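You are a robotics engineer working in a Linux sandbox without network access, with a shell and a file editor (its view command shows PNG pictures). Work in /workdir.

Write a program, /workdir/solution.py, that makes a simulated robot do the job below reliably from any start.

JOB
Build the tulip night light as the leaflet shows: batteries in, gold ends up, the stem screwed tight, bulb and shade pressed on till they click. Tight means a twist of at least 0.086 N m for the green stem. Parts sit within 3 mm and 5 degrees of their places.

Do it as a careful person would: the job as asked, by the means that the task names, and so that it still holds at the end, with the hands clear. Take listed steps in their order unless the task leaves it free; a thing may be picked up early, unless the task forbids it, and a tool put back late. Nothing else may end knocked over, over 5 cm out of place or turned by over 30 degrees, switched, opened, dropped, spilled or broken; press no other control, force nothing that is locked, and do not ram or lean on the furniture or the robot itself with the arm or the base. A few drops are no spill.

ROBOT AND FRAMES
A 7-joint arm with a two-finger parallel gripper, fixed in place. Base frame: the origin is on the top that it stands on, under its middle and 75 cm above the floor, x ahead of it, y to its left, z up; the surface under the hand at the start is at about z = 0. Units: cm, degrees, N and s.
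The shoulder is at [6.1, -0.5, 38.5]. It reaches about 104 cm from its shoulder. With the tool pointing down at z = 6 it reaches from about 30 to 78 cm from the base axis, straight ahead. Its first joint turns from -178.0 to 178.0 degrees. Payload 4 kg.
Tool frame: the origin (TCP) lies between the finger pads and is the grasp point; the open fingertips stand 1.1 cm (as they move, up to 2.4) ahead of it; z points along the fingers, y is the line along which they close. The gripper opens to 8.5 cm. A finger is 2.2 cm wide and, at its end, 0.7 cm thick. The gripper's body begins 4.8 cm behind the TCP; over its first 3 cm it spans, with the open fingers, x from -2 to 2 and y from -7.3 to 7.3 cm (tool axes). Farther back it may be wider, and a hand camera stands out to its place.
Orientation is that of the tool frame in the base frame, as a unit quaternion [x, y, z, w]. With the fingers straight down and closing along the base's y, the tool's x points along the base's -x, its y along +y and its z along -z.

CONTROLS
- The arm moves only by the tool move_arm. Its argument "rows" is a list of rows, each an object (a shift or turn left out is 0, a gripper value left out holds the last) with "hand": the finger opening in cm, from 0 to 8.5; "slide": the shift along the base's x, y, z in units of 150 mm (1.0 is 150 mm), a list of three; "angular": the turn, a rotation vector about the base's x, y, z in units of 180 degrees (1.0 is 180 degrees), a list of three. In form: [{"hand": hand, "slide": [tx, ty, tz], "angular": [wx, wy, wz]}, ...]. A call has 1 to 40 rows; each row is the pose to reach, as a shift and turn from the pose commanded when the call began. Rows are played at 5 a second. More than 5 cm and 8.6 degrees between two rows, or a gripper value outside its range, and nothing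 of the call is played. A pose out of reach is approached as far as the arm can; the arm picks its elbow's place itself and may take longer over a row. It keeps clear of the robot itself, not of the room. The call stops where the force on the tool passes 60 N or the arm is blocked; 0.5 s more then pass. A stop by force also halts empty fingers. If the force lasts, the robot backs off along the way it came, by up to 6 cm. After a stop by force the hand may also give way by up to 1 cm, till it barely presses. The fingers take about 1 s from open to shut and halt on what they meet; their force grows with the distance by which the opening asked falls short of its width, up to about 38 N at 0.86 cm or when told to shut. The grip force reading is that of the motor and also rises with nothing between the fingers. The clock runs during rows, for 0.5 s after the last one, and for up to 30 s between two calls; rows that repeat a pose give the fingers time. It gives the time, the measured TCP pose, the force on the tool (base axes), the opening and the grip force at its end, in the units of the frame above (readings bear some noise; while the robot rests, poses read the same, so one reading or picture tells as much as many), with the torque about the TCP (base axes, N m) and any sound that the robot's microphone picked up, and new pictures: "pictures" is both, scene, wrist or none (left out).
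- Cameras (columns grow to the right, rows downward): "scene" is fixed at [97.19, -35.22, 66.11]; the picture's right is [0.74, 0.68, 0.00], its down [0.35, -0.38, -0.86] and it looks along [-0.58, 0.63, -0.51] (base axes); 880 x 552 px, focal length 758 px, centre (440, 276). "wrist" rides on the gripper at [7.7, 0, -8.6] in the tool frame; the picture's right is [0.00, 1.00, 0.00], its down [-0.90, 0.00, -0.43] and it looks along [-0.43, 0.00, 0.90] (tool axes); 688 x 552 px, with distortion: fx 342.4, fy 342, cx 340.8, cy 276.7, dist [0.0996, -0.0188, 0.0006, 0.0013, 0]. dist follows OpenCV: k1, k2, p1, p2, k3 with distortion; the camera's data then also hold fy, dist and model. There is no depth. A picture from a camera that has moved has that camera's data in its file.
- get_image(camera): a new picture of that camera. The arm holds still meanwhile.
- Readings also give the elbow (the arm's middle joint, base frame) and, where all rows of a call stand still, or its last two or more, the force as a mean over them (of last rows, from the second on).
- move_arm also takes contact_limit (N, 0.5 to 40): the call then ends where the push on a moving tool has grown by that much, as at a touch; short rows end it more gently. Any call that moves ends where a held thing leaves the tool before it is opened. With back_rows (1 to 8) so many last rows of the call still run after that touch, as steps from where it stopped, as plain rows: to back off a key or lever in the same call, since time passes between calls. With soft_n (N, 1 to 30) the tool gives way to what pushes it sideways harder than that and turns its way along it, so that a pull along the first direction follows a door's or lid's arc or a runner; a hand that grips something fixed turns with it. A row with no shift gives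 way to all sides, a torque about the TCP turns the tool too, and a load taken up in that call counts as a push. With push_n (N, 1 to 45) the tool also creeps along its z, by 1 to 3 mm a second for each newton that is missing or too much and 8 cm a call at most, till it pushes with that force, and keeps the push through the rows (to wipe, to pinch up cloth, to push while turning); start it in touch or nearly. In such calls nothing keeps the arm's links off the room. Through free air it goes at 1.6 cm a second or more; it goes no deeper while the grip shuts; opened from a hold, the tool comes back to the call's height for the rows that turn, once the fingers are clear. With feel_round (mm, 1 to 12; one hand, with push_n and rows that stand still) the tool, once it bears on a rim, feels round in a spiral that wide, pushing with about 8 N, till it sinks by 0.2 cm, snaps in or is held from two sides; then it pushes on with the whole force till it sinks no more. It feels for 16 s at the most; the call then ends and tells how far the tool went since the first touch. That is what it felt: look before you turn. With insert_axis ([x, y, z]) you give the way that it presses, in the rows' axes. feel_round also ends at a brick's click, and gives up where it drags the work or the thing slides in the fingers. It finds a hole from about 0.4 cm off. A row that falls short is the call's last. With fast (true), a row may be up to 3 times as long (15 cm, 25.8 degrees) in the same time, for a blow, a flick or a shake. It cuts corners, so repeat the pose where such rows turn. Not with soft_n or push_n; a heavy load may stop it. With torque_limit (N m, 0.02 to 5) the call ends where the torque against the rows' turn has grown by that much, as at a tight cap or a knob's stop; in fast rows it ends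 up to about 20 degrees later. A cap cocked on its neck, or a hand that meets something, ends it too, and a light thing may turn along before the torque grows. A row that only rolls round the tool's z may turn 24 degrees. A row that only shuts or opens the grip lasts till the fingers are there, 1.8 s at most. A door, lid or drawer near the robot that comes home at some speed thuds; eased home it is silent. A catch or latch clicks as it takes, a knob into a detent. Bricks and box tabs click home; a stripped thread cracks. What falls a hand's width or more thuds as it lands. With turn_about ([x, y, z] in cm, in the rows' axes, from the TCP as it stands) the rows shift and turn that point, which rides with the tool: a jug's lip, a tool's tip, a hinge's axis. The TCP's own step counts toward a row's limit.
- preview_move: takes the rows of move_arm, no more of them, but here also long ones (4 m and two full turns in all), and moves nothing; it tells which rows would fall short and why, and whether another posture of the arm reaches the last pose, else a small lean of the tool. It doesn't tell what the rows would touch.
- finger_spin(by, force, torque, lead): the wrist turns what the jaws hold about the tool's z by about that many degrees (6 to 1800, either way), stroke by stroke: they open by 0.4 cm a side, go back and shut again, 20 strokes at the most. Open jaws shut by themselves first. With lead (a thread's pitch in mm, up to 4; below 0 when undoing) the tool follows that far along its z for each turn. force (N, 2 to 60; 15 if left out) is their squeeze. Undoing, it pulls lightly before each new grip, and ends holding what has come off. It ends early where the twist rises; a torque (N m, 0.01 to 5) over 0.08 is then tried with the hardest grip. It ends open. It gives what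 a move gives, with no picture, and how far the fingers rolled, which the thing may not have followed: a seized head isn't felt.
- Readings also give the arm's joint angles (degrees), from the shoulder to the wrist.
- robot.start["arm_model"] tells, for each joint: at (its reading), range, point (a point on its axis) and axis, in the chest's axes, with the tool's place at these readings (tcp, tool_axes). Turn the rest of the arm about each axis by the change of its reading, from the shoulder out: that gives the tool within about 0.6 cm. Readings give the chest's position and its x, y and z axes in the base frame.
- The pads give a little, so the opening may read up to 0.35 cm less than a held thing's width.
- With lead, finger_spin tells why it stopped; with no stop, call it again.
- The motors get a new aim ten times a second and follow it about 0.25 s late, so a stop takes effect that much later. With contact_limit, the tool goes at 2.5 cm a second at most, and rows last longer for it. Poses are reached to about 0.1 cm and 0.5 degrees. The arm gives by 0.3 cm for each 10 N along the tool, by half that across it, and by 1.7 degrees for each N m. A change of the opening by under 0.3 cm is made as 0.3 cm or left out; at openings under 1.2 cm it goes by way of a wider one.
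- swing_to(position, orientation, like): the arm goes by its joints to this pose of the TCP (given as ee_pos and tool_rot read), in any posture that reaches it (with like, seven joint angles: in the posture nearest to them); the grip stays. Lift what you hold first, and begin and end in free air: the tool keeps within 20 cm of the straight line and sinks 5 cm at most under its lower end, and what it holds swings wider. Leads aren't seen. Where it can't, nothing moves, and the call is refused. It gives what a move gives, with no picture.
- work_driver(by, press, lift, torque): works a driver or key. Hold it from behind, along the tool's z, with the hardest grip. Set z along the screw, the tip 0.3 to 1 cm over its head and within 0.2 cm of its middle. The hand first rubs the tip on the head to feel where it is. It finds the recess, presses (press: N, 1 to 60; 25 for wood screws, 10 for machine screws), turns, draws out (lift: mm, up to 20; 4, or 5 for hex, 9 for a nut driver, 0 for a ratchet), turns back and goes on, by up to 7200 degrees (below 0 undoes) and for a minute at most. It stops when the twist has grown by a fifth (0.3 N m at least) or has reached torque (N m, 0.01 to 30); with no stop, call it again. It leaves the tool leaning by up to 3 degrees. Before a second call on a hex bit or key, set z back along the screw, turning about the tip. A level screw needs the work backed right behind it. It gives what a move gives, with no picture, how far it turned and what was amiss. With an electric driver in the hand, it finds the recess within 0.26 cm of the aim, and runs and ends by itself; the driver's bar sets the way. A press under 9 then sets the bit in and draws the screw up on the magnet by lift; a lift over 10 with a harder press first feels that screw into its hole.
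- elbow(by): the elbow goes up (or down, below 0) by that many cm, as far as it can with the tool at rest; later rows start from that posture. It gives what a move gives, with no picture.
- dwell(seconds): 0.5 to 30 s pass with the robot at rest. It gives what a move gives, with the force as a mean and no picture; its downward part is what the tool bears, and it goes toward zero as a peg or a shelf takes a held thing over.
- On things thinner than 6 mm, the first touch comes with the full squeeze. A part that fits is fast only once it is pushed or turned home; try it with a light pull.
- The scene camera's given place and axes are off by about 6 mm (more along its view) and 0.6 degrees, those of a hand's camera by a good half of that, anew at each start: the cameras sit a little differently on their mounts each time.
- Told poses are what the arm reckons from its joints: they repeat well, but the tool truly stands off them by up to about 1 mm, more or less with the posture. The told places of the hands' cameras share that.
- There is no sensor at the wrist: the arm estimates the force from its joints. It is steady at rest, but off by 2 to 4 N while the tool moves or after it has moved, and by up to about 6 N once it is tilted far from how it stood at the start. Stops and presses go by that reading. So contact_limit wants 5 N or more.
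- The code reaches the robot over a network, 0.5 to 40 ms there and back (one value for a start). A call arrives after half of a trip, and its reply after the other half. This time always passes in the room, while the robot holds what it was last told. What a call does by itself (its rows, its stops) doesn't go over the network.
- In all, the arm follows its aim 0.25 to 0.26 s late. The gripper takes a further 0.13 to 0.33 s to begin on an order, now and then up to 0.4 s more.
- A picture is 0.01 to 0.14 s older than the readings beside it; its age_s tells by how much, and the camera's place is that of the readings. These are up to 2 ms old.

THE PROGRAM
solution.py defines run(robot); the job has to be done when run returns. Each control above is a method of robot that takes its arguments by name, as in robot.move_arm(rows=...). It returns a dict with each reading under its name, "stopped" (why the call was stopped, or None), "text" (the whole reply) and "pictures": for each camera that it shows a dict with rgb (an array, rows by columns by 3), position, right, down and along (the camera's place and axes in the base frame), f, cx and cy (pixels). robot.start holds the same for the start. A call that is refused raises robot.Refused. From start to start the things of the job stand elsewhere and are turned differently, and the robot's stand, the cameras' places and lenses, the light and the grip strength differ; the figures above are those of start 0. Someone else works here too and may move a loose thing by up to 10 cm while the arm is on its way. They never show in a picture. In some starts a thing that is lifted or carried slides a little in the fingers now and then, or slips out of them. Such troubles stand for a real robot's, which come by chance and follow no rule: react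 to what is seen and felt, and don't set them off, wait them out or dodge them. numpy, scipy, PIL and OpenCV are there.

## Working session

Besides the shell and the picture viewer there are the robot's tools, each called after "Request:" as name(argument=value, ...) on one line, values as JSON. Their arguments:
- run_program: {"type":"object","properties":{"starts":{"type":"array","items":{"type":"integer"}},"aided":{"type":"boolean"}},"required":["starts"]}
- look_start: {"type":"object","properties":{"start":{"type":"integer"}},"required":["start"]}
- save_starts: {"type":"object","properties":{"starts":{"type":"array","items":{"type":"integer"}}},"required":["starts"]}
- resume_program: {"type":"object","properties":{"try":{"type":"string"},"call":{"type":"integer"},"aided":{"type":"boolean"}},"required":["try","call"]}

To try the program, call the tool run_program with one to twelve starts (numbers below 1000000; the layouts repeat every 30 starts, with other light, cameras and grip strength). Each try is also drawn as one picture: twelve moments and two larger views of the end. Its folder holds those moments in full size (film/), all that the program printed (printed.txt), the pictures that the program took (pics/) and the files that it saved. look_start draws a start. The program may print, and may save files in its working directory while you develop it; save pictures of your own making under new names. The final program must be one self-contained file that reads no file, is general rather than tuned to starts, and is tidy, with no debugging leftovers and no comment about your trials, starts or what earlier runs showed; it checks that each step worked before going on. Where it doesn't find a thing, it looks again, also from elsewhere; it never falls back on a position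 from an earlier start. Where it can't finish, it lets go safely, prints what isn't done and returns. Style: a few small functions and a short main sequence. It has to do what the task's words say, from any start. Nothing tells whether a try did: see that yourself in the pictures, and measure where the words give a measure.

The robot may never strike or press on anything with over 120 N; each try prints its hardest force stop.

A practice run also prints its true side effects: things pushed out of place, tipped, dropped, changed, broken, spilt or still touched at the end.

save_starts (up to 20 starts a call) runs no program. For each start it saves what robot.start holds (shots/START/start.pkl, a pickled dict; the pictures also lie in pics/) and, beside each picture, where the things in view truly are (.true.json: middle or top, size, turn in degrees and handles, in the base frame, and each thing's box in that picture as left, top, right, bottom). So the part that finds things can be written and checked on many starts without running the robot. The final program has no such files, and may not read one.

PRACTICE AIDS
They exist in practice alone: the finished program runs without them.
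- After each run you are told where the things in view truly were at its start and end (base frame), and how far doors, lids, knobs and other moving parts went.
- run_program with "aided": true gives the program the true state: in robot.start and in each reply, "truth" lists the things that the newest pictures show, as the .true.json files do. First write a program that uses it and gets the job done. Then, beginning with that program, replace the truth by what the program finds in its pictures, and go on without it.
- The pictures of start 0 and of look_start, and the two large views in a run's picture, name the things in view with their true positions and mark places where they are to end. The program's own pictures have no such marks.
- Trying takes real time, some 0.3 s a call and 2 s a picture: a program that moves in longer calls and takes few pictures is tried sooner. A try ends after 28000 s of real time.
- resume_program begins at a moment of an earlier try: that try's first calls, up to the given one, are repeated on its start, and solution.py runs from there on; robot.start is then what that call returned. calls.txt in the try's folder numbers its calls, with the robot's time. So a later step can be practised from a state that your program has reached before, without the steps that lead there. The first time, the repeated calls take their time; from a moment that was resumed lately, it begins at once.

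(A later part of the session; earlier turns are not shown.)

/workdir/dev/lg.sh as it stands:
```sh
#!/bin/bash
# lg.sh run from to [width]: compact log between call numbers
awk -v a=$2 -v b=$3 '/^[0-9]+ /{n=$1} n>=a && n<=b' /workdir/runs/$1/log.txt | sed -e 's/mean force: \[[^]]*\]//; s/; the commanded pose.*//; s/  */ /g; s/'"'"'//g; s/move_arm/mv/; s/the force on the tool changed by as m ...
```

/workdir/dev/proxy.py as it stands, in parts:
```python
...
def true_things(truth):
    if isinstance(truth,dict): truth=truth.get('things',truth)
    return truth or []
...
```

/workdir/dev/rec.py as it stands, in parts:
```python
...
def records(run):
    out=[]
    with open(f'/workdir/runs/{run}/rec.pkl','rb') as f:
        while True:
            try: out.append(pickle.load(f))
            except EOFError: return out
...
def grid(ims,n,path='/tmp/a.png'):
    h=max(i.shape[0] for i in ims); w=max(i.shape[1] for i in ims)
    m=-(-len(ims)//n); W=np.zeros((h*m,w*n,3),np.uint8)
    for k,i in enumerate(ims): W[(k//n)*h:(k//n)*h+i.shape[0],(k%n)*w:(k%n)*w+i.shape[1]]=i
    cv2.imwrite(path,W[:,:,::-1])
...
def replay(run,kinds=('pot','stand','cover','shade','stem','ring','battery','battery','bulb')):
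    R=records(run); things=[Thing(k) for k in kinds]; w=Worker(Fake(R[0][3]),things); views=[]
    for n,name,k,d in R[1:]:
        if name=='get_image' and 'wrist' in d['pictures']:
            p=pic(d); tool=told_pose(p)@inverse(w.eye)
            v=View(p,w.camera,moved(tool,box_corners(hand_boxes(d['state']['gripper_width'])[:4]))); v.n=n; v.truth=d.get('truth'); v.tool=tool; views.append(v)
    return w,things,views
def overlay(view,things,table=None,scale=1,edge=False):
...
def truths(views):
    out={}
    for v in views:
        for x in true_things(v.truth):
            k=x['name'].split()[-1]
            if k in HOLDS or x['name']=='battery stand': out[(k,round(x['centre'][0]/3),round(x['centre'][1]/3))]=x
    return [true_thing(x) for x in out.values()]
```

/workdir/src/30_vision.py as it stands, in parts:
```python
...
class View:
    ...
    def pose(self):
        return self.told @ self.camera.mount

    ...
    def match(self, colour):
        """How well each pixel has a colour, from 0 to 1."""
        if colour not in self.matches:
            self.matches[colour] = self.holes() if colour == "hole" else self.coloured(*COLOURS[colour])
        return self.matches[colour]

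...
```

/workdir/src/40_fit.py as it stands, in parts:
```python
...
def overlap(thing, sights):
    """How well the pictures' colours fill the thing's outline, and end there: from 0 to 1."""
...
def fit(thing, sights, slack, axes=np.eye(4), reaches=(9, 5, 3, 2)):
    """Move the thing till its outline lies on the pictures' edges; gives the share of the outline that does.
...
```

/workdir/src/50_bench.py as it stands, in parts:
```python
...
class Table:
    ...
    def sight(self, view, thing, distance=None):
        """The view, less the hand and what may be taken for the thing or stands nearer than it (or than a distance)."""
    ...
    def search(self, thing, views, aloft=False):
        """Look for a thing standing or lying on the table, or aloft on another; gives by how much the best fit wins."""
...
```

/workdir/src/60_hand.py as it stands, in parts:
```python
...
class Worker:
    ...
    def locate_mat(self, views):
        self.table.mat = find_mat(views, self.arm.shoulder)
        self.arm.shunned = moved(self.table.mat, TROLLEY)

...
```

Request:
run_program(starts=[3,8,18,0,1,2,4,5,6,12,19,20], aided=true)

```text
start 3: the program ran to its end; ended at 613 s after 285 calls; force stops 0; side effects: none; picture: runs/023_start3/film.png
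truly, at the start (base frame, cm): cream lamp pot middle [29.9, 40.6, 5.5], turned 76.0 degrees; blue battery middle [41.4, 32.5, 3.1], turned -55.0 degrees; blue battery middle [41.4, 35.7, 3.1], turned 92.0 degrees; brown battery cover middle [36.6, 16.1, 2.3], turned 138.0 degrees; green leaf ring middle [69.2, 30.2, 3.8], turned -170.0 degrees; green stem middle [51.9, 28.6, 5.6], turned 95.0 degrees; white bulb middle [56.8, 19.4, 2.1], turned -14.0 degrees; purple tulip shade middle [46.9, 0.5, 2.3], turned 114.0 degrees; battery stand middle [31.0, 25.5, 1.5], turned 0.0 degrees; brown work mat middle [48.0, 29.5, 0.3], turned 0.0 degrees
truly, at the end (base frame, cm): cream lamp pot middle [29.9, 40.6, 5.5], turned 76.0 degrees; brown battery cover middle [30.0, 40.7, 7.5], turned -142.0 degrees; green leaf ring middle [30.0, 40.7, 14.2], turned -108.0 degrees; green stem middle [29.9, 40.6, 14.2], turned 153.0 degrees; white bulb middle [29.9, 40.6, 19.7], turned 47.0 degrees; purple tulip shade middle [29.9, 40.6, 21.4], turned -158.0 degrees; night light leaflet middle [43.7, 58.2, 13.3], turned 0.0 degrees; cream trolley middle [-7.5, 43.8, 38.2], turned 0.0 degrees; battery stand middle [31.0, 25.5, 1.5], turned 0.0 degrees; toy panda middle [16.5, 64.0, 5.0], turned 0.0 degrees; brown work mat middle [48.0, 29.5, 0.3], turned 0.0 degrees; green toy stand middle [16.5, 63.4, 0.9], turned 3.0 degrees
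truly, parts that move: trolley castor turns from 0 (shut) to 360 (open) degrees: 0 at the start, 0 to 0 on the way, 0 at the end; trolley castor turns from 0 (shut) to 360 (open) degrees: 0 at the start, 0 to 0 on the way, 0 at the end; trolley castor turns from 0 (shut) to 360 (open) degrees: 0 at the start, 0 to 0 on the way, 0 at the end; trolley wheel turns from 0 (shut) to 360 (open) degrees: 0 at the start, 0 to 0 on the way, 0 at the end; trolley wheel turns from 0 (shut) to 360 (open) degrees: 0 at the start, 0 to 0 on the way, 0 at the end; trolley wheel turns from 0 (shut) to 360 (open) degrees: 0 at the start, 0 to 0 on the way, 0 at the end
the fingers missed the bulb
The night light is built.
time 613.0 calls 285

start 8: the program ran to its end; ended at 701 s after 328 calls; force stops 0; side effects: none; picture: runs/023_start8/film.png
truly, at the start (base frame, cm): cream lamp pot middle [60.3, -21.6, 5.5], turned 160.0 degrees; blue battery middle [49.9, -24.8, 3.1], turned -143.0 degrees; blue battery middle [52.4, -32.4, 3.1], turned -178.0 degrees; brown battery cover middle [53.4, -2.0, 2.3], turned 145.0 degrees; green leaf ring middle [66.3, -11.9, 3.8], turned 129.0 degrees; green stem middle [65.0, -45.9, 5.6], turned 85.0 degrees; white bulb middle [60.3, -35.9, 2.1], turned 127.0 degrees; purple tulip shade middle [86.9, -46.3, 2.3], turned 162.0 degrees; cream trolley middle [32.7, 29.2, 38.2], turned -45.0 degrees; trolley castor middle [26.4, 9.9, 2.8], turned to 0.0 degrees (shut 0.0, open 360.0); trolley wheel middle [26.1, 9.6, 1.5], turned to 0.0 degrees (shut 0.0, open 360.0); battery stand middle [47.0, -10.9, 1.5], turned -45.0 degrees; toy panda middle [64.0, 26.5, 5.0], turned -45.0 degrees; yellow toy chick middle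 [58.1, 29.9, 2.5], turned -35.0 degrees; trolley castor middle [51.4, 34.9, 2.8], turned to 0.0 degrees (shut 0.0, open 360.0)
truly, at the end (base frame, cm): cream lamp pot middle [60.3, -21.6, 5.5], turned 160.0 degrees; brown battery cover middle [60.2, -21.6, 7.5], turned 138.0 degrees; green leaf ring middle [60.2, -21.7, 14.2], turned 164.0 degrees; green stem middle [60.3, -21.6, 14.2], turned 62.0 degrees; purple tulip shade middle [60.3, -21.6, 21.4], turned 40.0 degrees; brown work mat middle [61.9, -20.1, 0.3], turned -45.0 degrees; night light leaflet middle [83.1, -1.8, 13.3], turned -45.0 degrees; battery stand middle [47.0, -10.9, 1.5], turned -45.0 degrees
truly, parts that move: trolley castor turns from 0 (shut) to 360 (open) degrees: 0 at the start, 0 to 0 on the way, 0 at the end; trolley wheel turns from 0 (shut) to 360 (open) degrees: 0 at the start, 0 to 0 on the way, 0 at the end; trolley castor turns from 0 (shut) to 360 (open) degrees: 0 at the start, 0 to 0 on the way, 0 at the end; top white drawer unit drawer slides from 0 (shut) to 475 (open) mm: 0 at the start, 0 to 0 on the way, 0 at the end; trolley castor turns from 0 (shut) to 360 (open) degrees: 0 at the start, 0 to 0 on the way, 0 at the end
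The night light is built.
time 700.7 calls 328

start 18: the program ran to its end; ended at 712 s after 337 calls; force stops 0; side effects: none; picture: runs/023_start18/film.png
truly, at the start (base frame, cm): cream lamp pot middle [62.4, 12.1, 5.5], turned 72.0 degrees; blue battery middle [44.4, 29.6, 3.1], turned -42.0 degrees; blue battery middle [54.7, 27.4, 3.1], turned -161.0 degrees; brown battery cover middle [38.1, 39.1, 2.3], turned 60.0 degrees; green leaf ring middle [77.2, 17.7, 3.8], turned 113.0 degrees; green stem middle [61.9, 24.9, 5.6], turned -175.0 degrees; white bulb middle [83.9, 22.2, 2.1], turned 54.0 degrees; purple tulip shade middle [68.6, 37.3, 3.3], turned 132.0 degrees
truly, at the end (base frame, cm): cream lamp pot middle [67.0, 18.0, 5.4], turned 73.0 degrees; brown battery cover middle [67.0, 18.0, 7.5], turned 29.0 degrees; green leaf ring middle [67.0, 18.0, 14.2], turned -112.0 degrees; green stem middle [67.0, 18.0, 14.2], turned -115.0 degrees; purple tulip shade middle [67.0, 18.0, 21.4], turned 96.0 degrees; brown work mat middle [64.1, 28.9, 0.3], turned 0.0 degrees; battery stand middle [47.1, 24.8, 1.5], turned 0.0 degrees; night light leaflet middle [70.7, 58.1, 13.3], turned 0.0 degrees
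truly, parts that move: trolley castor turns from 0 (shut) to 360 (open) degrees: 0 at the start, 0 to 0 on the way, 0 at the end; trolley wheel turns from 0 (shut) to 360 (open) degrees: 0 at the start, 0 to 0 on the way, 0 at the end; trolley castor turns from 0 (shut) to 360 (open) degrees: 0 at the start, 0 to 0 on the way, 0 at the end; trolley castor turns from 0 (shut) to 360 (open) degrees: 0 at the start, 0 to 0 on the way, 0 at the end; trolley wheel turns from 0 (shut) to 360 (open) degrees: 0 at the start, 0 to 0 on the way, 0 at the end; trolley wheel turns from 0 (shut) to 360 (open) degrees: 0 at the start, 0 to 0 on the way, 0 at the end
The night light is built.
time 712.3 calls 337

start 0: the program ran to its end; ended at 619 s after 286 calls; force stops 0; side effects: none; picture: runs/023_start0/film.png
truly, at the start (base frame, cm): cream lamp pot middle [48.6, 27.1, 5.5], turned 172.0 degrees; blue battery middle [15.3, 33.9, 2.5], turned -42.0 degrees; blue battery middle [62.4, 27.7, 3.1], turned -103.0 degrees; brown battery cover middle [27.0, 38.5, 2.3], turned -27.0 degrees; green leaf ring middle [36.3, 14.7, 3.8], turned 6.0 degrees; green stem middle [50.8, 38.1, 5.6], turned 37.0 degrees; white bulb middle [60.0, 36.2, 2.1], turned 171.0 degrees; purple tulip shade middle [70.5, 43.6, 3.3], turned -76.0 degrees
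truly, at the end (base frame, cm): cream lamp pot middle [48.5, 27.2, 5.5], turned 171.0 degrees; brown battery cover middle [48.5, 27.2, 7.5], turned -97.0 degrees; green leaf ring middle [48.5, 27.2, 14.2], turned -17.0 degrees; green stem middle [48.5, 27.2, 14.2], turned 45.0 degrees; white bulb middle [48.5, 27.2, 19.7], turned 145.0 degrees; purple tulip shade middle [48.5, 27.2, 21.4], turned -95.0 degrees; brown work mat middle [48.0, 29.5, 0.3], turned 0.0 degrees; night light leaflet middle [50.0, 57.5, 13.3], turned 0.0 degrees; battery stand middle [31.0, 25.5, 1.5], turned 0.0 degrees
truly, parts that move: trolley castor turns from 0 (shut) to 360 (open) degrees: 0 at the start, 0 to 0 on the way, 0 at the end; trolley wheel turns from 0 (shut) to 360 (open) degrees: 0 at the start, 0 to 0 on the way, 0 at the end; trolley castor turns from 0 (shut) to 360 (open) degrees: 0 at the start, 0 to 0 on the way, 0 at the end; trolley castor turns from 0 (shut) to 360 (open) degrees: 0 at the start, 0 to 0 on the way, 0 at the end; trolley wheel turns from 0 (shut) to 360 (open) degrees: 0 at the start, 0 to 0 on the way, 0 at the end; trolley castor turns from 0 (shut) to 360 (open) degrees: 0 at the start, 0 to 0 on the way, 0 at the end; trolley wheel turns from 0 (shut) to 360 (open) degrees: 0 at the start, 0 to 0 on the way, 0 at the end; trolley wheel turns from 0 (shut) to 360 (open) degrees: 0 at the start, 0 to 0 on the way, 0 at the end
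the fingers missed the cover
The night light is built.
time 619.4 calls 286

start 1: the program ran to its end; ended at 581 s after 266 calls; force stops 0; side effects: none; picture: runs/023_start1/film.png
truly, at the start (base frame, cm): cream lamp pot middle [46.3, -23.2, 5.5], turned -49.0 degrees; blue battery middle [53.9, 1.2, 3.1], turned -32.0 degrees; blue battery middle [50.1, -3.6, 3.1], turned 147.0 degrees; brown battery cover middle [41.6, 12.4, 2.3], turned -157.0 degrees; green leaf ring middle [73.0, -35.2, 3.2], turned 115.0 degrees; green stem middle [52.6, -33.4, 5.6], turned -46.0 degrees; white bulb middle [65.3, -13.5, 2.1], turned -149.0 degrees; purple tulip shade middle [37.5, -17.7, 3.3], turned -83.0 degrees
truly, at the end (base frame, cm): cream lamp pot middle [46.5, -23.2, 5.5], turned -49.0 degrees; brown battery cover middle [46.6, -23.2, 7.5], turned 90.0 degrees; green leaf ring middle [46.6, -23.2, 14.2], turned 130.0 degrees; green stem middle [46.5, -23.2, 14.2], turned -39.0 degrees; purple tulip shade middle [46.5, -23.2, 21.4], turned -131.0 degrees; brown work mat middle [52.8, -13.2, 0.3], turned -44.0 degrees; battery stand middle [37.8, -4.2, 1.5], turned -45.0 degrees
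truly, parts that move: top white drawer unit drawer slides from 0 (shut) to 475 (open) mm: 0 at the start, 0 to 0 on the way, 0 at the end; trolley castor turns from 0 (shut) to 360 (open) degrees: 0 at the start, 0 to 0 on the way, 0 at the end; trolley wheel turns from 0 (shut) to 360 (open) degrees: 0 at the start, 0 to 0 on the way, 0 at the end; trolley castor turns from 0 (shut) to 360 (open) degrees: 0 at the start, 0 to 0 on the way, 0 at the end; trolley wheel turns from 0 (shut) to 360 (open) degrees: 0 at the start, 0 to 0 on the way, 0 at the end; trolley castor turns from 0 (shut) to 360 (open) degrees: 0 at the start, 0 to 0 on the way, 0 at the end; trolley wheel turns from 0 (shut) to 360 (open) degrees: 0 at the start, 0 to 0 on the way, 0 at the end
The night light is built.
time 581.4 calls 266

start 2: the program ran to its end; ended at 576 s after 266 calls; force stops 0; side effects: none; picture: runs/023_start2/film.png
truly, at the start (base frame, cm): cream lamp pot middle [63.0, 30.5, 5.5], turned 72.0 degrees; blue battery middle [49.5, 25.0, 3.1], turned -8.0 degrees; blue battery middle [44.7, 38.1, 3.1], turned -151.0 degrees; brown battery cover middle [25.9, 39.7, 2.3], turned 131.0 degrees; green leaf ring middle [39.3, 16.5, 3.8], turned -40.0 degrees; green stem middle [41.9, 26.6, 5.6], turned 39.0 degrees; white bulb middle [74.0, 40.5, 2.1], turned 157.0 degrees; purple tulip shade middle [51.8, 13.8, 3.3], turned 47.0 degrees; brown work mat middle [49.6, 28.8, 0.3], turned 0.0 degrees; battery stand middle [32.6, 24.7, 1.5], turned 0.0 degrees
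truly, at the end (base frame, cm): cream lamp pot middle [63.0, 30.5, 5.5], turned 72.0 degrees; brown battery cover middle [63.1, 30.4, 7.5], turned 127.0 degrees; green leaf ring middle [63.1, 30.4, 14.2], turned 70.0 degrees; green stem middle [63.0, 30.5, 14.2], turned 56.0 degrees; white bulb middle [63.0, 30.5, 19.7], turned 146.0 degrees; purple tulip shade middle [63.0, 30.5, 21.4], turned 64.0 degrees; night light leaflet middle [49.3, 57.5, 13.3], turned 1.0 degrees; brown work mat middle [49.6, 28.8, 0.3], turned 0.0 degrees
truly, parts that move: trolley castor turns from 0 (shut) to 360 (open) degrees: 0 at the start, 0 to 0 on the way, 0 at the end; trolley wheel turns from 0 (shut) to 360 (open) degrees: 0 at the start, 0 to 0 on the way, 0 at the end; trolley wheel turns from 0 (shut) to 360 (open) degrees: 0 at the start, 0 to 0 on the way, 0 at the end; trolley wheel turns from 0 (shut) to 360 (open) degrees: 0 at the start, 0 to 0 on the way, 0 at the end
The night light is built.
time 575.6 calls 266

start 4: the program ran to its end; ended at 686 s after 317 calls; force stops 0; side effects: none; picture: runs/023_start4/film.png
truly, at the start (base frame, cm): cream lamp pot middle [50.8, -29.7, 5.5], turned 114.0 degrees; blue battery middle [68.6, -19.6, 3.1], turned 97.0 degrees; blue battery middle [48.9, -17.8, 3.1], turned 175.0 degrees; brown battery cover middle [43.2, -1.4, 2.3], turned -101.0 degrees; green leaf ring middle [58.7, -10.9, 3.8], turned 136.0 degrees; green stem middle [86.3, -38.6, 5.0], turned -133.0 degrees; white bulb middle [48.0, -11.9, 2.1], turned -43.0 degrees; purple tulip shade middle [71.4, -36.3, 3.3], turned -61.0 degrees; cream trolley middle [32.7, 29.2, 38.2], turned -45.0 degrees; toy panda middle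 [64.0, 26.5, 5.0], turned -45.0 degrees; yellow toy chick middle [58.1, 29.9, 2.5], turned -35.0 degrees; trolley castor middle [51.4, 34.9, 2.8], turned to 0.0 degrees (shut 0.0, open 360.0); trolley wheel middle [51.1, 34.6, 1.5], turned to 0.0 degrees (shut 0.0, open 360.0); green toy stand middle [63.6, 26.1, 0.9], turned -42.0 degrees; purple toy tulip middle [58.2, 36.8, 2.0], turned -36.0 degrees; trolley castor middle [26.4, 9.9, 2.8], turned to 0.0 degrees (shut 0.0, open 360.0)
truly, at the end (base frame, cm): cream lamp pot middle [50.9, -29.8, 5.5], turned 110.0 degrees; brown battery cover middle [51.0, -29.9, 7.5], turned -138.0 degrees; green leaf ring middle [51.0, -29.9, 14.2], turned 119.0 degrees; green stem middle [50.9, -29.8, 14.2], turned 18.0 degrees; purple tulip shade middle [50.9, -29.8, 21.4], turned -88.0 degrees; brown work mat middle [55.0, -17.7, 0.3], turned -39.0 degrees; battery stand middle [39.3, -10.0, 1.5], turned -39.0 degrees
truly, parts that move: trolley castor turns from 0 (shut) to 360 (open) degrees: 0 at the start, 0 to 5.2 on the way, 5.2 at the end; trolley wheel turns from 0 (shut) to 360 (open) degrees: 0 at the start, 0 to 0.2 on the way, 0.2 at the end; trolley castor turns from 0 (shut) to 360 (open) degrees: 0 at the start, 0 to 0 on the way, 0 at the end; trolley castor turns from 0 (shut) to 360 (open) degrees: 0 at the start, 0 to 18.2 on the way, 18.2 at the end; trolley wheel turns from 0 (shut) to 360 (open) degrees: 0 at the start, -0.3 to 0.2 on the way, 0.2 at the end; trolley castor turns from 0 (shut) to 360 (open) degrees: 0 at the start, 0 to 0 on the way, 0 at the end; trolley wheel turns from 0 (shut) to 360 (open) degrees: 0 at the start, -3.3 to 0 on the way, -3.3 at the end; trolley wheel turns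 from 0 (shut) to 360 (open) degrees: 0 at the start, 0 to 2.1 on the way, 2.1 at the end
The night light is built.
time 686.4 calls 317

start 5: the program ran to its end; ended at 573 s after 264 calls; force stops 0; side effects: none; picture: runs/023_start5/film.png
truly, at the start (base frame, cm): cream lamp pot middle [32.3, -12.3, 5.5], turned 152.0 degrees; blue battery middle [49.4, -18.6, 3.1], turned -38.0 degrees; blue battery middle [63.4, -6.1, 3.1], turned 35.0 degrees; brown battery cover middle [43.1, 4.7, 2.3], turned 177.0 degrees; green leaf ring middle [46.1, -11.5, 3.8], turned 133.0 degrees; green stem middle [41.4, -22.0, 5.6], turned -61.0 degrees; white bulb middle [56.9, -11.0, 2.1], turned -76.0 degrees; purple tulip shade middle [66.7, -20.7, 3.3], turned 99.0 degrees; brown work mat middle [48.9, -10.1, 0.3], turned -45.0 degrees; night light leaflet middle [70.3, 11.0, 13.3], turned -46.0 degrees; battery stand middle [34.1, -0.8, 1.5], turned -45.0 degrees
truly, at the end (base frame, cm): cream lamp pot middle [52.2, -29.8, 5.4], turned 150.0 degrees; brown battery cover middle [52.2, -29.8, 7.5], turned 148.0 degrees; green leaf ring middle [52.2, -29.8, 14.2], turned 154.0 degrees; green stem middle [52.2, -29.8, 14.2], turned -37.0 degrees; purple tulip shade middle [52.2, -29.8, 21.4], turned 72.0 degrees; brown work mat middle [48.9, -10.1, 0.3], turned -45.0 degrees
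truly, parts that move: trolley castor turns from 0 (shut) to 360 (open) degrees: 0 at the start, 0 to 0 on the way, 0 at the end; trolley wheel turns from 0 (shut) to 360 (open) degrees: 0 at the start, 0 to 0 on the way, 0 at the end
The night light is built.
time 572.8 calls 264

start 6: the program ran to its end; ended at 590 s after 271 calls; force stops 0; side effects: none; picture: runs/023_start6/film.png
truly, at the start (base frame, cm): cream lamp pot middle [56.9, -24.8, 5.5], turned -44.0 degrees; blue battery middle [49.3, -28.3, 3.1], turned 139.0 degrees; blue battery middle [46.1, 10.2, 3.1], turned -14.0 degrees; brown battery cover middle [50.3, 3.4, 2.3], turned -46.0 degrees; green leaf ring middle [58.0, -4.5, 3.8], turned -178.0 degrees; green stem middle [61.6, -41.9, 5.6], turned 157.0 degrees; white bulb middle [52.8, -13.1, 2.1], turned -45.0 degrees; purple tulip shade middle [79.1, -22.6, 3.3], turned -168.0 degrees; brown work mat middle [55.6, -15.1, 0.3], turned -46.0 degrees; battery stand middle [40.9, -5.7, 1.5], turned -46.0 degrees; night light leaflet middle [73.8, 8.8, 13.3], turned -45.0 degrees
truly, at the end (base frame, cm): cream lamp pot middle [57.0, -25.0, 5.5], turned -44.0 degrees; brown battery cover middle [56.9, -25.0, 7.5], turned -58.0 degrees; green leaf ring middle [56.9, -25.0, 14.2], turned 141.0 degrees; green stem middle [57.0, -25.0, 14.2], turned 149.0 degrees; purple tulip shade middle [57.0, -25.0, 21.4], turned 138.0 degrees; brown work mat middle [55.6, -15.1, 0.3], turned -46.0 degrees
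truly, parts that move: trolley castor turns from 0 (shut) to 360 (open) degrees: 0 at the start, 0 to 0 on the way, 0 at the end; trolley wheel turns from 0 (shut) to 360 (open) degrees: 0 at the start, 0 to 0 on the way, 0 at the end; trolley castor turns from 0 (shut) to 360 (open) degrees: 0 at the start, 0 to 0 on the way, 0 at the end; trolley castor turns from 0 (shut) to 360 (open) degrees: 0 at the start, 0 to 0 on the way, 0 at the end
The night light is built.
time 589.9 calls 271

start 12: the program ran to its end; ended at 549 s after 242 calls; force stops 0; side effects: none; picture: runs/023_start12/film.png
truly, at the start (base frame, cm): cream lamp pot middle [40.1, -20.4, 5.5], turned 151.0 degrees; blue battery middle [44.5, -28.5, 3.1], turned 60.0 degrees; blue battery middle [49.0, -23.9, 3.1], turned -138.0 degrees; brown battery cover middle [59.7, -3.3, 2.3], turned -47.0 degrees; green leaf ring middle [69.1, -34.0, 3.8], turned -133.0 degrees; green stem middle [52.8, -21.5, 5.6], turned -162.0 degrees; white bulb middle [58.6, -16.8, 2.1], turned -152.0 degrees; purple tulip shade middle [66.2, -22.0, 3.3], turned -47.0 degrees; cream trolley middle [25.7, 36.3, 38.2], turned -45.0 degrees; battery stand middle [37.6, -5.2, 1.5], turned -43.0 degrees; toy panda middle [56.9, 33.6, 5.0], turned -45.0 degrees; trolley castor middle [19.3, 17.0, 2.8], turned to 0.0 degrees (shut 0.0, open 360.0); trolley wheel middle [19.0, 16.6, 1.5], turned to 0.0 degrees (shut 0.0, open 360.0); green toy stand middle [56.5, 33.2, 0.9], turned -42.0 degrees; yellow toy chick middle [51.0, 36.9, 2.5], turned -35.0 degrees; brown work mat middle [52.8, -13.9, 0.3], turned -43.0 degrees
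truly, at the end (base frame, cm): cream lamp pot middle [40.1, -20.2, 5.5], turned 149.0 degrees; brown battery cover middle [40.0, -20.1, 7.5], turned -114.0 degrees; green leaf ring middle [40.1, -20.2, 14.2], turned 155.0 degrees; green stem middle [40.1, -20.2, 14.2], turned -114.0 degrees; white bulb middle [40.1, -20.2, 19.7], turned -130.0 degrees; purple tulip shade middle [40.1, -20.2, 21.4], turned -56.0 degrees; brown work mat middle [52.8, -13.9, 0.3], turned -43.0 degrees; battery stand middle [37.6, -5.2, 1.5], turned -43.0 degrees
truly, parts that move: trolley castor turns from 0 (shut) to 360 (open) degrees: 0 at the start, 0 to 0 on the way, 0 at the end; trolley wheel turns from 0 (shut) to 360 (open) degrees: 0 at the start, 0 to 0 on the way, 0 at the end
The night light is built.
time 549.3 calls 242

start 19: the program ran to its end; ended at 591 s after 267 calls; force stops 0; side effects: none; picture: runs/023_start19/film.png
truly, at the start (base frame, cm): cream lamp pot middle [55.0, -40.0, 5.3], turned -115.0 degrees; blue battery middle [32.2, -6.5, 3.1], turned -163.0 degrees; blue battery middle [34.9, -12.9, 3.1], turned 62.0 degrees; brown battery cover middle [49.5, -22.0, 2.3], turned -165.0 degrees; green leaf ring middle [69.1, -34.8, 3.8], turned 99.0 degrees; green stem middle [54.2, -7.7, 5.6], turned -121.0 degrees; white bulb middle [73.8, -22.3, 2.1], turned 83.0 degrees; purple tulip shade middle [60.1, -27.1, 3.3], turned 148.0 degrees
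truly, at the end (base frame, cm): cream lamp pot middle [63.3, -15.0, 5.4], turned -115.0 degrees; brown battery cover middle [63.2, -15.1, 7.5], turned 154.0 degrees; green leaf ring middle [63.3, -15.0, 14.2], turned 61.0 degrees; green stem middle [63.3, -15.0, 14.2], turned -99.0 degrees; white bulb middle [63.3, -15.0, 19.7], turned 153.0 degrees; purple tulip shade middle [63.3, -15.0, 21.4], turned -171.0 degrees; brown work mat middle [58.3, -16.6, 0.3], turned -45.0 degrees; night light leaflet middle [78.2, 4.1, 13.3], turned -45.0 degrees; battery stand middle [43.5, -7.4, 1.5], turned -45.0 degrees
truly, parts that move: second white drawer unit drawer slides from 0 (shut) to 475 (open) mm: -0 at the start, -0 to -0 on the way, -0 at the end; trolley castor turns from 0 (shut) to 360 (open) degrees: 0 at the start, 0 to 0 on the way, 0 at the end; trolley wheel turns from 0 (shut) to 360 (open) degrees: 0 at the start, 0 to 0 on the way, 0 at the end; trolley wheel turns from 0 (shut) to 360 (open) degrees: 0 at the start, 0 to 0 on the way, 0 at the end; trolley wheel turns from 0 (shut) to 360 (open) degrees: 0 at the start, 0 to 0 on the way, 0 at the end
The night light is built.
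time 590.7 calls 267

start 20: the program ran to its end; ended at 560 s after 248 calls; force stops 0; side effects: none; picture: runs/023_start20/film.png
truly, at the start (base frame, cm): cream lamp pot middle [43.0, 29.5, 5.5], turned 125.0 degrees; blue battery middle [37.5, 16.2, 3.1], turned 63.0 degrees; blue battery middle [12.5, 40.3, 3.1], turned -45.0 degrees; brown battery cover middle [27.3, 39.9, 2.3], turned -32.0 degrees; green leaf ring middle [58.9, 34.3, 3.8], turned 42.0 degrees; green stem middle [42.3, 16.7, 5.6], turned 142.0 degrees; white bulb middle [69.6, 32.4, 1.5], turned 178.0 degrees; purple tulip shade middle [59.9, 16.2, 3.3], turned -79.0 degrees; brown work mat middle [38.0, 29.5, 0.3], turned 0.0 degrees; battery stand middle [21.0, 25.5, 1.5], turned 0.0 degrees; night light leaflet middle [40.0, 57.5, 13.3], turned 0.0 degrees
truly, at the end (base frame, cm): cream lamp pot middle [43.1, 29.6, 5.5], turned 125.0 degrees; brown battery cover middle [43.1, 29.6, 7.5], turned -41.0 degrees; green leaf ring middle [43.1, 29.6, 14.2], turned 120.0 degrees; green stem middle [43.1, 29.6, 14.2], turned 149.0 degrees; white bulb middle [43.1, 29.6, 19.7], turned -102.0 degrees; purple tulip shade middle [43.1, 29.6, 21.4], turned -24.0 degrees; night light leaflet middle [40.0, 57.5, 13.3], turned 0.0 degrees; brown work mat middle [38.0, 29.5, 0.3], turned 0.0 degrees; battery stand middle [21.0, 25.5, 1.5], turned 0.0 degrees
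truly, parts that move: trolley castor turns from 0 (shut) to 360 (open) degrees: 0 at the start, 0 to 0 on the way, 0 at the end; trolley wheel turns from 0 (shut) to 360 (open) degrees: 0 at the start, 0 to 0 on the way, 0 at the end; trolley castor turns from 0 (shut) to 360 (open) degrees: 0 at the start, 0 to 0 on the way, 0 at the end; trolley castor turns from 0 (shut) to 360 (open) degrees: 0 at the start, 0 to 0 on the way, 0 at the end; trolley wheel turns from 0 (shut) to 360 (open) degrees: 0 at the start, 0 to 0 on the way, 0 at the end; trolley wheel turns from 0 (shut) to 360 (open) degrees: 0 at the start, 0 to 0 on the way, 0 at the end
The night light is built.
time 559.7 calls 248
```

```bash
cd /workdir; grep -l "leant" runs/023*/log.txt; grep -h "leant\|REFUSED" runs/023*/log.txt | cut -c1-250; N=4 python3 dev/t_trolley.py 023_start4 023_start8 023_start12 023_start3 023_start18; dev/lg.sh 023_start4 0 5 200 | grep -v '>>'; for s in 3 0; do n=$(grep -n "recover" runs/023_start$s/log.txt | head -1 | cut -d: -f1); sed -n "$((n-11)),$((n+4))p" runs/023_start$s/log.txt | sed -e 's/mean force: \[[^]]*\]//; s/; the commanded pose.*//; s/  */ /g; s/'"'"'//g; s/move_arm/mv/' | cut -c1-200; echo; done
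```

```text
023_start4
   (0.0, 'hand', 0, 16, 15, 'sw', [-40, 19, -45, 121])
   (0.0, 'hand', 0, 20, 21, 'sw', [-42, 16, -44, 125])
   (0.0, 'hand', 0, 40, 1, 'mo', [-73, 40, -76, 92])
   (0.0, 'hand', 6, 31, 19, 'sw', [-5, 49, -41, 104])
023_start8
   (1.9, 'hand', 0, 51, 1, 'mo', [-62, 46, -74, 73])
   (6.9, 'upper', 0, 43, 60, 'mo', [-11, 70, -8, 58])
   (6.9, 'upper', 10, 43, 59, 'mo', [-11, 78, -8, 55])
   (7.1, 'upper', 0, 45, 61, 'sw', [-16, 50, -4, 86])
023_start12
   (9.2, 'hand', 0, 44, 1, 'mo', [-73, 39, -76, 98])
   (11.0, 'upper', 0, 57, 17, 'sw', [-30, 44, 0, 97])
   (11.0, 'upper', 10, 57, 15, 'mo', [-4, 36, 12, 108])
   (11.5, 'upper', 0, 47, 71, 'mo', [-7, 57, -5, 87])
023_start3
   (9.0, 'upper', 0, 70, 92, 'sw', [30, 30, 0, 118])
   (9.0, 'upper', 10, 70, 90, 'mo', [62, 35, 5, 92])
   (9.1, 'upper', 0, 65, 136, 'mo', [61, 39, 3, 99])
   (9.1, 'upper', 0, 65, 137, 'mo', [46, 41, -22, 99])
023_start18
   (4.3, 'upper', 0, 57, 56, 'sw', [18, 61, -2, 54])
   (4.3, 'upper', 10, 57, 54, 'mo', [37, 58, -9, 54])
   (5.7, 'upper', 0, 56, 259, 'mo', [34, 59, -13, 53])
   (5.7, 'upper', 0, 63, 77, 'mo', [33, 44, 0, 98])
1 mv {rows: 12} t4 [ 43.29 -21.12 35.35] F [-0.2, -1.0, 0.1] w8.53 q [-73, 40, -76, 92, 39, 80, 173] 
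2 swing_to {} t10 [ 40.88 -20.13 32.73] F [-0.2, 0.6, -0.1] w8.53 q [-54, 28, -39, 93, 19, 74, 52] 
3 swing_to {} t17 [ 41.09 -22.42 36.57] F [0.7, 0.6, -0.4] w8.53 q [-37, 17, -6, 94, 2, 69, -72] 
4 picture
5 swing_to {} t20 [ 52.52 -32.83 36.75] F [-0.6, -0.1, -0.7] w8.53 q [-38, 24, 0, 86, -7, 50, -41] 
 >> choose_grip (bulb, mounts, lean 0, w, 1.8, 4.2, [56.88 19.35 3.77]) [1.3s]
219 swing_to {} t508 [56.88 19.42 13.55] F [-1.2, -2.6, 2.4] w8.50 q [20, 49, -1, 84, 1, 47, 39] 
220 mv {rows: 2} t511 [56.88 19.42 13.54] F [-1.3, -2.8, 2.3] w4.17 q [20, 49, -1, 84, 1, 47, 39] 
221 mv {rows: 3} t512 [56.85 19.33 9.77] F [-1.2, -2.6, -0.1] w4.17 q [20, 53, -1, 85, 1, 42, 39] 
222 picture
 >> update (True, bulb [56.85 19.36 2.1 ] tilt 0.0 ERR [ 0.05 -0.04 0. ] true tilt 0, ov 0.99) [0.1s]
223 mv {rows: 6, contact_limit: 8} t515 [56.84 19.34 3.7 ] F [-1.1, -3.2, 1.7] w4.17 q [20, 59, -1, 85, 1, 36, 38] 
224 mv {rows: 2} t517 [56.84 19.35 3.81] F [-0.6, -3.1, 1.3] w0.00 q [20, 59, -1, 85, 1, 36, 38] 
225 mv {rows: 2} t519 [56.84 19.35 3.8 ] F [-0.4, -2.9, 1.3] w4.13 q [20, 59, -1, 85, 1, 36, 38] 
226 mv {rows: 4} t520 [56.85 19.37 9.83] F [-1.3, -2.3, -1.8] w4.17 q [20, 53, -1, 85, 1, 42, 38] 
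227 mv {rows: 3} t521 [56.82 19.36 12.75] F [-1.0, -0.6, 0.4] w4.17 q [20, 50, -2, 85, 2, 46, 38] 
 >> recover [0.0s]
228 mv {rows: 2} t523 [56.82 19.37 12.76] F [-0.8, -0.7, 0.3] w8.46 q [20, 50, -2, 85, 2, 46, 38] 
229 mv {rows: 3} t524 [59.06 22.11 16.57] F [-1.7, -3.3, -1.2] w8.46 q [23, 49, 1, 76, -1, 54, 29] 
230 picture
 >> search (bulb [56.86 19.37 2.14] tilt 0.3 ERR [ 4.86 -6.33 0.04] true tilt 0, lead 0.44, ov 0.76, 3, ) [0.3s]

 >> inspect (cover [27.1 38.61 2.3 ] tilt 0.0 ERR [ 0.1 0.11 -0. ] true tilt 0, ov 0.98) [0.3s]
 >> choose_grip (cover, mounts, lean 0, w, 3.05, 5.449999999999999, [27.1 38.61 5.5 ]) [0.6s]
100 mv {rows: 2} t187 [29.51 40.76 16.53] F [1.9, -1.2, 2.0] w5.47 q [58, 39, -3, 100, 3, 41, -31] 
101 mv {rows: 3} t188 [27.05 38.62 11.49] F [2.5, -0.1, -0.3] w5.47 q [57, 42, -6, 108, 8, 30, -23] 
102 picture
 >> update (True, cover [27.12 38.62 2.3 ] tilt 0.0 ERR [ 0.12 0.12 -0. ] true tilt 0, ov 0.98) [0.1s]
103 mv {rows: 6, contact_limit: 8} t192 [27.08 38.6 5.44] F [0.8, -0.1, 0.2] w5.47 q [58, 50, -4, 108, 9, 22, -24] 
104 mv {rows: 2} t194 [27.08 38.6 5.45] F [0.9, -0.1, 0.0] w0.00 q [58, 50, -4, 108, 9, 22, -24] 
105 mv {rows: 2} t196 [27.08 38.6 5.44] F [1.0, -0.2, 0.1] w5.43 q [58, 50, -4, 108, 9, 22, -24] 
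106 mv {rows: 4} t197 [27.1 38.56 11.46] F [1.3, 1.1, -1.8] w5.43 q [57, 42, -6, 108, 8, 30, -23] 
107 mv {rows: 3} t198 [27.09 38.67 14.52] F [0.7, -0.6, -2.1] w5.43 q [57, 39, -6, 107, 7, 35, -23] 
 >> recover [0.0s]
108 mv {rows: 2} t200 [27.1 38.67 14.52] F [0.6, -0.5, -2.1] w8.51 q [57, 39, -6, 107, 7, 35, -23] 
109 mv {rows: 3} t201 [30.07 40.51 17.07] F [-1.0, -1.0, -0.4] w8.51 q [57, 38, -3, 100, 3, 42, -30] 
110 picture
 >> search (cover [27.13 38.63 2.31] tilt 0.3 ERR [-4.97 5.13 0.01] true tilt 0, lead 0.39, ov 0.73, 3, ) [0.2s]
```

```bash
cd /workdir; grep finger_spin runs/023_start3/log.txt | sed -e 's/{[^}]*}//; s/  */ /g' | cut -c1-220; for f in runs/023*/log.txt; do echo $f $(grep -c finger_spin $f) $(grep finger_spin $f | tail -2 | sed -e 's/.*fingers rolled: //; s/the twist at the wrist//' | cut -c1-90); done
```

```text
135 finger_spin t236 [30.1 40.65 17.07] F [0.2, -3.0, -0.2] w1.83 q [61, 39, 3, 99, -3, 42, -42] mean force: [0.42, -3.15, -0.05] | fingers rolled: 90.0 | strokes: 2
138 finger_spin t248 [29.98 40.6 17.04] F [-2.6, -1.9, -0.5] w1.83 q [61, 38, 3, 100, -3, 42, -42] mean force: [-2.65, -1.87, -0.44] | fingers rolled: 90.0 | strokes: 2
141 finger_spin t260 [30.03 40.64 17.06] F [-0.5, -2.1, 0.5] w1.83 q [61, 38, 2, 100, -2, 42, -43] mean force: [-0.19, -2.36, 0.44] | fingers rolled: 90.0 | strokes: 2
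144 finger_spin t273 [29.98 40.62 17.03] F [-1.1, -2.2, -1.7] w1.83 q [60, 38, 2, 100, -2, 42, -43] mean force: [-1.42, -2.17, -1.66] | fingers rolled: 90.0 | strokes: 2
147 finger_spin t285 [29.96 40.64 16.98] F [-1.6, -1.9, -2.0] w1.83 q [61, 38, 2, 100, -1, 41, -44] mean force: [-1.45, -1.7, -1.42] | fingers rolled: 90.0 | strokes: 2
150 finger_spin t297 [29.97 40.61 17.06] F [-1.7, -0.4, -0.2] w1.83 q [60, 38, 1, 100, -1, 42, -44] mean force: [-1.78, -0.36, -0.23] | fingers rolled: 90.0 | strokes: 2
153 finger_spin t309 [29.95 40.63 17.05] F [-2.6, -2.5, 0.2] w1.83 q [60, 38, 1, 100, -1, 42, -44] mean force: [-2.52, -2.64, 0.1] | fingers rolled: 90.0 | strokes: 2
156 finger_spin t322 [29.93 40.65 17.07] F [-1.9, -0.9, 0.5] w1.83 q [60, 38, 1, 100, -1, 42, -44] mean force: [-0.95, -1.03, 0.41] | fingers rolled: 90.0 | strokes: 2
159 finger_spin t334 [29.95 40.61 17.08] F [-2.2, -1.1, 0.2] w1.83 q [60, 38, 0, 100, 0, 42, -44] mean force: [-2.15, -1.29, 0.24] | fingers rolled: 90.0 | strokes: 2
162 finger_spin t346 [29.93 40.64 17.07] F [-0.8, -1.7, -0.1] w1.83 q [60, 38, 1, 100, 0, 42, -45] mean force: [-0.48, -1.64, 0.1] | fingers rolled: 90.0 | strokes: 2
165 finger_spin t358 [30.01 40.63 17.03] F [-2.5, -3.5, 0.0] w1.83 q [59, 39, 0, 100, 0, 42, -44] mean force: [-2.45, -3.08, 0.27] | fingers rolled: 90.0 | strokes: 2
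168 finger_spin t370 [29.91 40.68 17. ] F [-0.6, -2.3, 2.3] w1.83 q [60, 38, 0, 100, 0, 42, -45] mean force: [-0.29, -2.87, 2.71] | fingers rolled: 90.0 | strokes: 2
171 finger_spin t383 [29.96 40.63 17.08] F [-3.2, -2.0, 0.9] w1.83 q [59, 38, 0, 100, 0, 42, -45] mean force: [-3.18, -1.95, 0.97] | fingers rolled: 90.0 | strokes: 2
174 finger_spin t395 [29.95 40.63 17.08] F [-3.4, -1.7, 1.0] w1.83 q [59, 38, 0, 100, 0, 42, -45] mean force: [-3.31, -1.68, 0.89] | fingers rolled: 90.0 | strokes: 2
177 finger_spin t407 [30. 40.63 17.1 ] F [-2.2, -2.6, -0.7] w1.83 q [59, 38, 0, 100, 0, 42, -45] mean force: [-1.97, -2.75, -0.73] | fingers rolled: 90.0 | strokes: 2
180 finger_spin t419 [30.05 40.64 17.04] F [-2.5, -2.1, -0.8] w1.83 q [59, 38, 0, 100, 0, 42, -45] mean force: [-2.37, -2.39, -0.82] | fingers rolled: 90.0 | strokes: 2
183 finger_spin t436 [29.91 40.7 17.06] F [-2.6, -2.6, -1.4] w1.83 q [45, 41, -22, 99, 21, 44, 17] mean force: [-2.66, -2.52, -1.36] | fingers rolled: 2.0 | strokes: 2 | stopped: the twist at the wrist rose to the torque
186 finger_spin t450 [29.95 40.66 17.1 ] F [-0.9, -1.8, -0.6] w1.83 q [44, 41, -23, 99, 22, 45, 21] mean force: [-0.94, -1.47, -0.7] | fingers rolled: 2.0 | strokes: 2 | stopped: the twist at the wrist rose to the torque
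runs/023_start0/log.txt 18 2.0 | strokes: 2 | stopped: rose to the torque asked for 1.0 | strokes: 2 | stopped: rose to the torque asked for
runs/023_start1/log.txt 18 2.0 | strokes: 2 | stopped: rose to the torque asked for 1.0 | strokes: 2 | stopped: rose to the torque asked for
runs/023_start12/log.txt 18 2.0 | strokes: 2 | stopped: rose to the torque asked for 2.0 | strokes: 2 | stopped: rose to the torque asked for
runs/023_start18/log.txt 18 2.0 | strokes: 2 | stopped: rose to the torque asked for 2.0 | strokes: 2 | stopped: rose to the torque asked for
runs/023_start19/log.txt 18 2.0 | strokes: 2 | stopped: rose to the torque asked for 1.0 | strokes: 2 | stopped: rose to the torque asked for
runs/023_start2/log.txt 18 2.0 | strokes: 2 | stopped: rose to the torque asked for 2.0 | strokes: 2 | stopped: rose to the torque asked for
runs/023_start20/log.txt 18 2.0 | strokes: 2 | stopped: rose to the torque asked for 2.0 | strokes: 2 | stopped: rose to the torque asked for
runs/023_start3/log.txt 18 2.0 | strokes: 2 | stopped: rose to the torque asked for 2.0 | strokes: 2 | stopped: rose to the torque asked for
runs/023_start4/log.txt 18 2.0 | strokes: 2 | stopped: rose to the torque asked for 2.0 | strokes: 2 | stopped: rose to the torque asked for
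runs/023_start5/log.txt 18 2.0 | strokes: 2 | stopped: rose to the torque asked for 2.0 | strokes: 2 | stopped: rose to the torque asked for
runs/023_start6/log.txt 18 2.0 | strokes: 2 | stopped: rose to the torque asked for 2.0 | strokes: 2 | stopped: rose to the torque asked for
runs/023_start8/log.txt 18 2.0 | strokes: 2 | stopped: rose to the torque asked for 2.0 | strokes: 2 | stopped: rose to the torque asked for
```

```bash
cd /workdir; dev/lg.sh 023_start4 3 34 190; python3 - <<'E'
exec(open('/workdir/dev/rec.py').read())
for run in ('023_start4',):
    last={}
    for n,name,k,d in records(run):
        for x in true_things(d.get('truth')):
            if 'trolley' in x['name'] or 'toy' in x['name']:
                c=(x['centre'],x.get('yaw'))
                if x['name'] in('cream trolley','toy panda') and c!=last.get(x['name']): print(run,n,name,x['name'],c); last[x['name']]=c
E
```

```text
3 swing_to {} t17 [ 41.09 -22.42 36.57] F [0.7, 0.6, -0.4] w8.53 q [-37, 17, -6, 94, 2, 69, -72] 
4 picture
5 swing_to {} t20 [ 52.52 -32.83 36.75] F [-0.6, -0.1, -0.7] w8.53 q [-38, 24, 0, 86, -7, 50, -41] 
6 picture
 >> search (pot [23.15 3.5 4.87] tilt 1.0 ERR [-27.65 33.2 -0.63] true tilt 0 dyaw 22, lead 0.29, ov 0.80, 2, ) 
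 >> search (stand [ 39.28 -10.25 0.89] tilt 3.6 ERR [-0.02 -0.25 -0.61] true tilt 0, lead 0.75, ov 0.93, 2, ) 
 >> search (battery [ 69.03 -19.61 2.09] tilt 0.2 ERR [ 0.43 -0.01 -1.01] true tilt 0, lead 0.69, ov 0.96, 2, ) 
 >> search (battery [ 49.19 -17.97 2.34] tilt 0.2 ERR [ 0.29 -0.17 -0.76] true tilt 0, lead 0.49, ov 0.93, 2, ) 
 >> search (cover [43.41 -1.33 1.08] tilt 1.2 ERR [ 0.21 0.07 -1.22] true tilt 0, lead 0.73, ov 0.97, 2, ) 
 >> search (stem [ 86.24 -38.81 4.91] tilt 1.0 ERR [-0.06 -0.21 -0.09] true tilt 0, lead 0.12, ov 0.98, 2, ) 
 >> search (ring [ 59.02 -10.86 2.54] tilt 0.7 ERR [ 0.32 0.04 -1.26] true tilt 0 dyaw 0, lead 0.37, ov 0.99, 2, ) 
 >> search (bulb [ 48.28 -11.93 0.9 ] tilt 1.0 ERR [ 0.28 -0.03 -1.2 ] true tilt 0, lead 0.35, ov 0.97, 2, ) 
 >> search (shade [ 71.82 -36.52 2.22] tilt 1.5 ERR [ 0.42 -0.22 -1.08] true tilt 0, lead 0.10, ov 0.98, 2, ) 
7 swing_to {} t28 [ 44.04 -15.99 23.29] F [0.6, -0.2, 0.3] w8.53 q [-37, 26, -12, 111, -2, 41, -40] 
8 swing_to {} t30 [27.97 -1.97 17.11] F [0.6, 0.2, 0.6] w8.53 q [-34, 27, -22, 135, 2, 32, -38] 
9 picture
 >> search (pot NONE [[50.8, -29.7, 5.5]], lead 0.00, , 3, ) 
 >> search (pot NONE [[50.8, -29.7, 5.5]], lead 0.00, , 3, ALOFT) 
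 >> search (pot NONE [[50.8, -29.7, 5.5]], lead 0.00, , 1, ) 
10 swing_to {} t35 [25.05 -5.82 29.62] F [1.2, -0.3, -0.5] w8.53 q [-18, -6, 0, 135, 0, 51, -61] 
11 picture
 >> search (pot [30.35 18.68 4.82] tilt 12.0 ERR [-20.45 48.38 -0.68] true tilt 0 dyaw 62, lead 0.19, ov 0.60, 1, ) 
12 swing_to {} t37 [31.24 -0.91 22.93] F [-0.2, -0.7, 0.9] w8.53 q [-19, 16, -22, 129, 10, 43, -75] 
13 swing_to {} t39 [34.58 13.04 17.08] F [-0.3, -0.3, 0.6] w8.53 q [-22, 39, -46, 124, 23, 35, -91] 
14 picture
 >> search (pot NONE [[50.8, -29.7, 5.5]], lead 0.00, , 2, ) 
 >> search (pot NONE [[50.8, -29.7, 5.5]], lead 0.00, , 2, ALOFT) 
 >> search (pot NONE [[50.8, -29.7, 5.5]], lead 0.00, , 1, ) 
15 swing_to {} t44 [38.36 7.17 27.55] F [0.2, 0.6, 0.1] w8.53 q [-40, 19, -45, 121, -6, 43, -19] 
16 picture
 >> search (pot NONE [[50.8, -29.7, 5.5]], lead 0.00, , 1, ) 
17 swing_to {} t47 [32.29 2.55 26.15] F [0.0, 0.0, 0.7] w8.53 q [-40, 13, -34, 128, -10, 45, -68] 
18 picture
 >> search (pot [26.69 18.16 4.76] tilt 6.4 ERR [-24.11 47.86 -0.74] true tilt 0 dyaw -70, lead 0.23, ov 0.66, 1, ) 
19 swing_to {} t50 [35.04 15.6 16.31] F [1.7, -0.2, 3.2] w8.63 q [-5, 49, -41, 104, 21, 61, -97] 
20 picture
 >> search (pot NONE [[50.8, -29.7, 5.5]], lead 0.00, , 2, ) 
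 >> search (pot NONE [[50.8, -29.7, 5.5]], lead 0.00, , 2, ALOFT) 
 >> search (pot NONE [[50.8, -29.7, 5.5]], lead 0.00, , 1, ) 
21 swing_to {} t56 [35.5 6.91 27.47] F [1.2, 0.4, 0.7] w8.53 q [-42, 16, -44, 125, -11, 43, -9] 
22 picture
 >> search (pot NONE [[50.8, -29.7, 5.5]], lead 0.00, , 1, ) 
23 swing_to {} t60 [29.78 1.96 26.17] F [0.7, 0.1, 1.2] w8.53 q [-42, 10, -32, 131, -12, 46, -60] 
24 picture
 >> search (pot NONE [[50.8, -29.7, 5.5]], lead 0.00, , 1, ) 
 >> search (pot NONE [[50.8, -29.7, 5.5]], lead 0.00, , 2, ALOFT) 
25 swing_to {} t63 [43.92 -2.5 28. ] F [0.2, 0.7, 0.3] w8.53 q [-33, 25, -26, 105, -4, 58, -18] 
26 swing_to {} t66 [55.91 -7.95 26.69] F [0.2, 0.0, 0.3] w8.53 q [-24, 40, -18, 77, 4, 71, 26] 
27 picture
 >> search (pot NONE [[50.8, -29.7, 5.5]], lead 0.00, , 1, ) 
 >> search (pot NONE [[50.8, -29.7, 5.5]], lead 0.00, , 2, ALOFT) 
28 swing_to {} t72 [ 59.55 -31.74 27.53] F [-0.2, 0.5, -0.4] w8.53 q [-36, 36, -6, 85, 0, 39, -51] 
29 picture
 >> search (pot [ 51.02 -29.9 4.67] tilt 0.4 ERR [ 0.22 -0.2 -0.83] true tilt 0 dyaw -0, lead 0.71, ov 0.82, 1, ) 
30 swing_to {} t74 [ 52.55 -33.11 18.4 ] F [0.8, -0.9, 0.5] w8.53 q [-37, 48, -3, 76, 3, 56, -30] 
31 picture
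 >> search (pot [ 50.83 -29.85 4.78] tilt 0.2 ERR [ 0.03 -0.15 -0.72] true tilt 0 dyaw -1, lead 0.53, ov 0.79, 2, ) 
 >> inspect (pot [ 51.04 -30.03 5.45] tilt 0.0 ERR [ 0.24 -0.33 -0.05] true tilt 0 dyaw -2, ov 0.76) 
32 swing_to {} t80 [ 53.41 -28.84 17.37] F [-0.3, 0.7, 1.6] w8.53 q [-35, 47, -7, 81, 7, 53, 53] 
33 picture
34 swing_to {} t88 [ 42.2 -34.38 20.79] F [0.5, 0.6, 0.4] w8.53 q [-53, 36, 0, 98, -21, 45, -86] 
023_start4 0 start cream trolley ([32.7, 29.2, 38.2], -45.0)
023_start4 0 start toy panda ([64.0, 26.5, 5.0], -45.0)
023_start4 19 swing_to cream trolley ([32.6, 29.3, 38.2], -45.0)
```

```bash
cd /workdir; cat > /tmp/t.py <<'E'
exec(open('/workdir/dev/rec.py').read())
w,things,views=replay('023_start4')
print([v.n for v in views[:8]], w.camera.white)
w.locate_mat(views[:2]); pot=things[0]
w.table.search(pot,views[:2]); print(pot.pose[:3,3])
T=[t for t in truths(views[:2]) if t.kind=='pot'][0]
ss=[w.table.sight(v,T) for v in views[:2]]
print('true ov',[overlap(T,[s]) for s in ss], 'support',fit(T,ss,(1,1,.25,4,4,15)),overlap(T,ss),T.pose[:3,3])
print('false ov',[overlap(pot,[s]) for s in ss],fit(pot,ss,(1,1,.25,4,4,15)))
grid([overlay(v,[pot,T]) for v in views[:2]]+[np.dstack([(views[0].match('cream')*255).astype(np.uint8)]*2+[(views[0].match('hole')*255).astype(np.uint8)]),overlay(views[4],[])],2)
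E
python3 /tmp/t.py
```

```text
[4, 6, 9, 11, 14, 16, 18, 20] [151. 152. 147.]
[23.22  3.54  0.02]
true ov [np.float64(0.7755932889230791), np.float64(0.719617630325379)] support 0.8030930698999467 0.794903092583145 [ 50.96 -29.7   -0.51]
false ov [np.float64(0.9775976582481746), np.float64(0.0)] 0.3421175820749102
```

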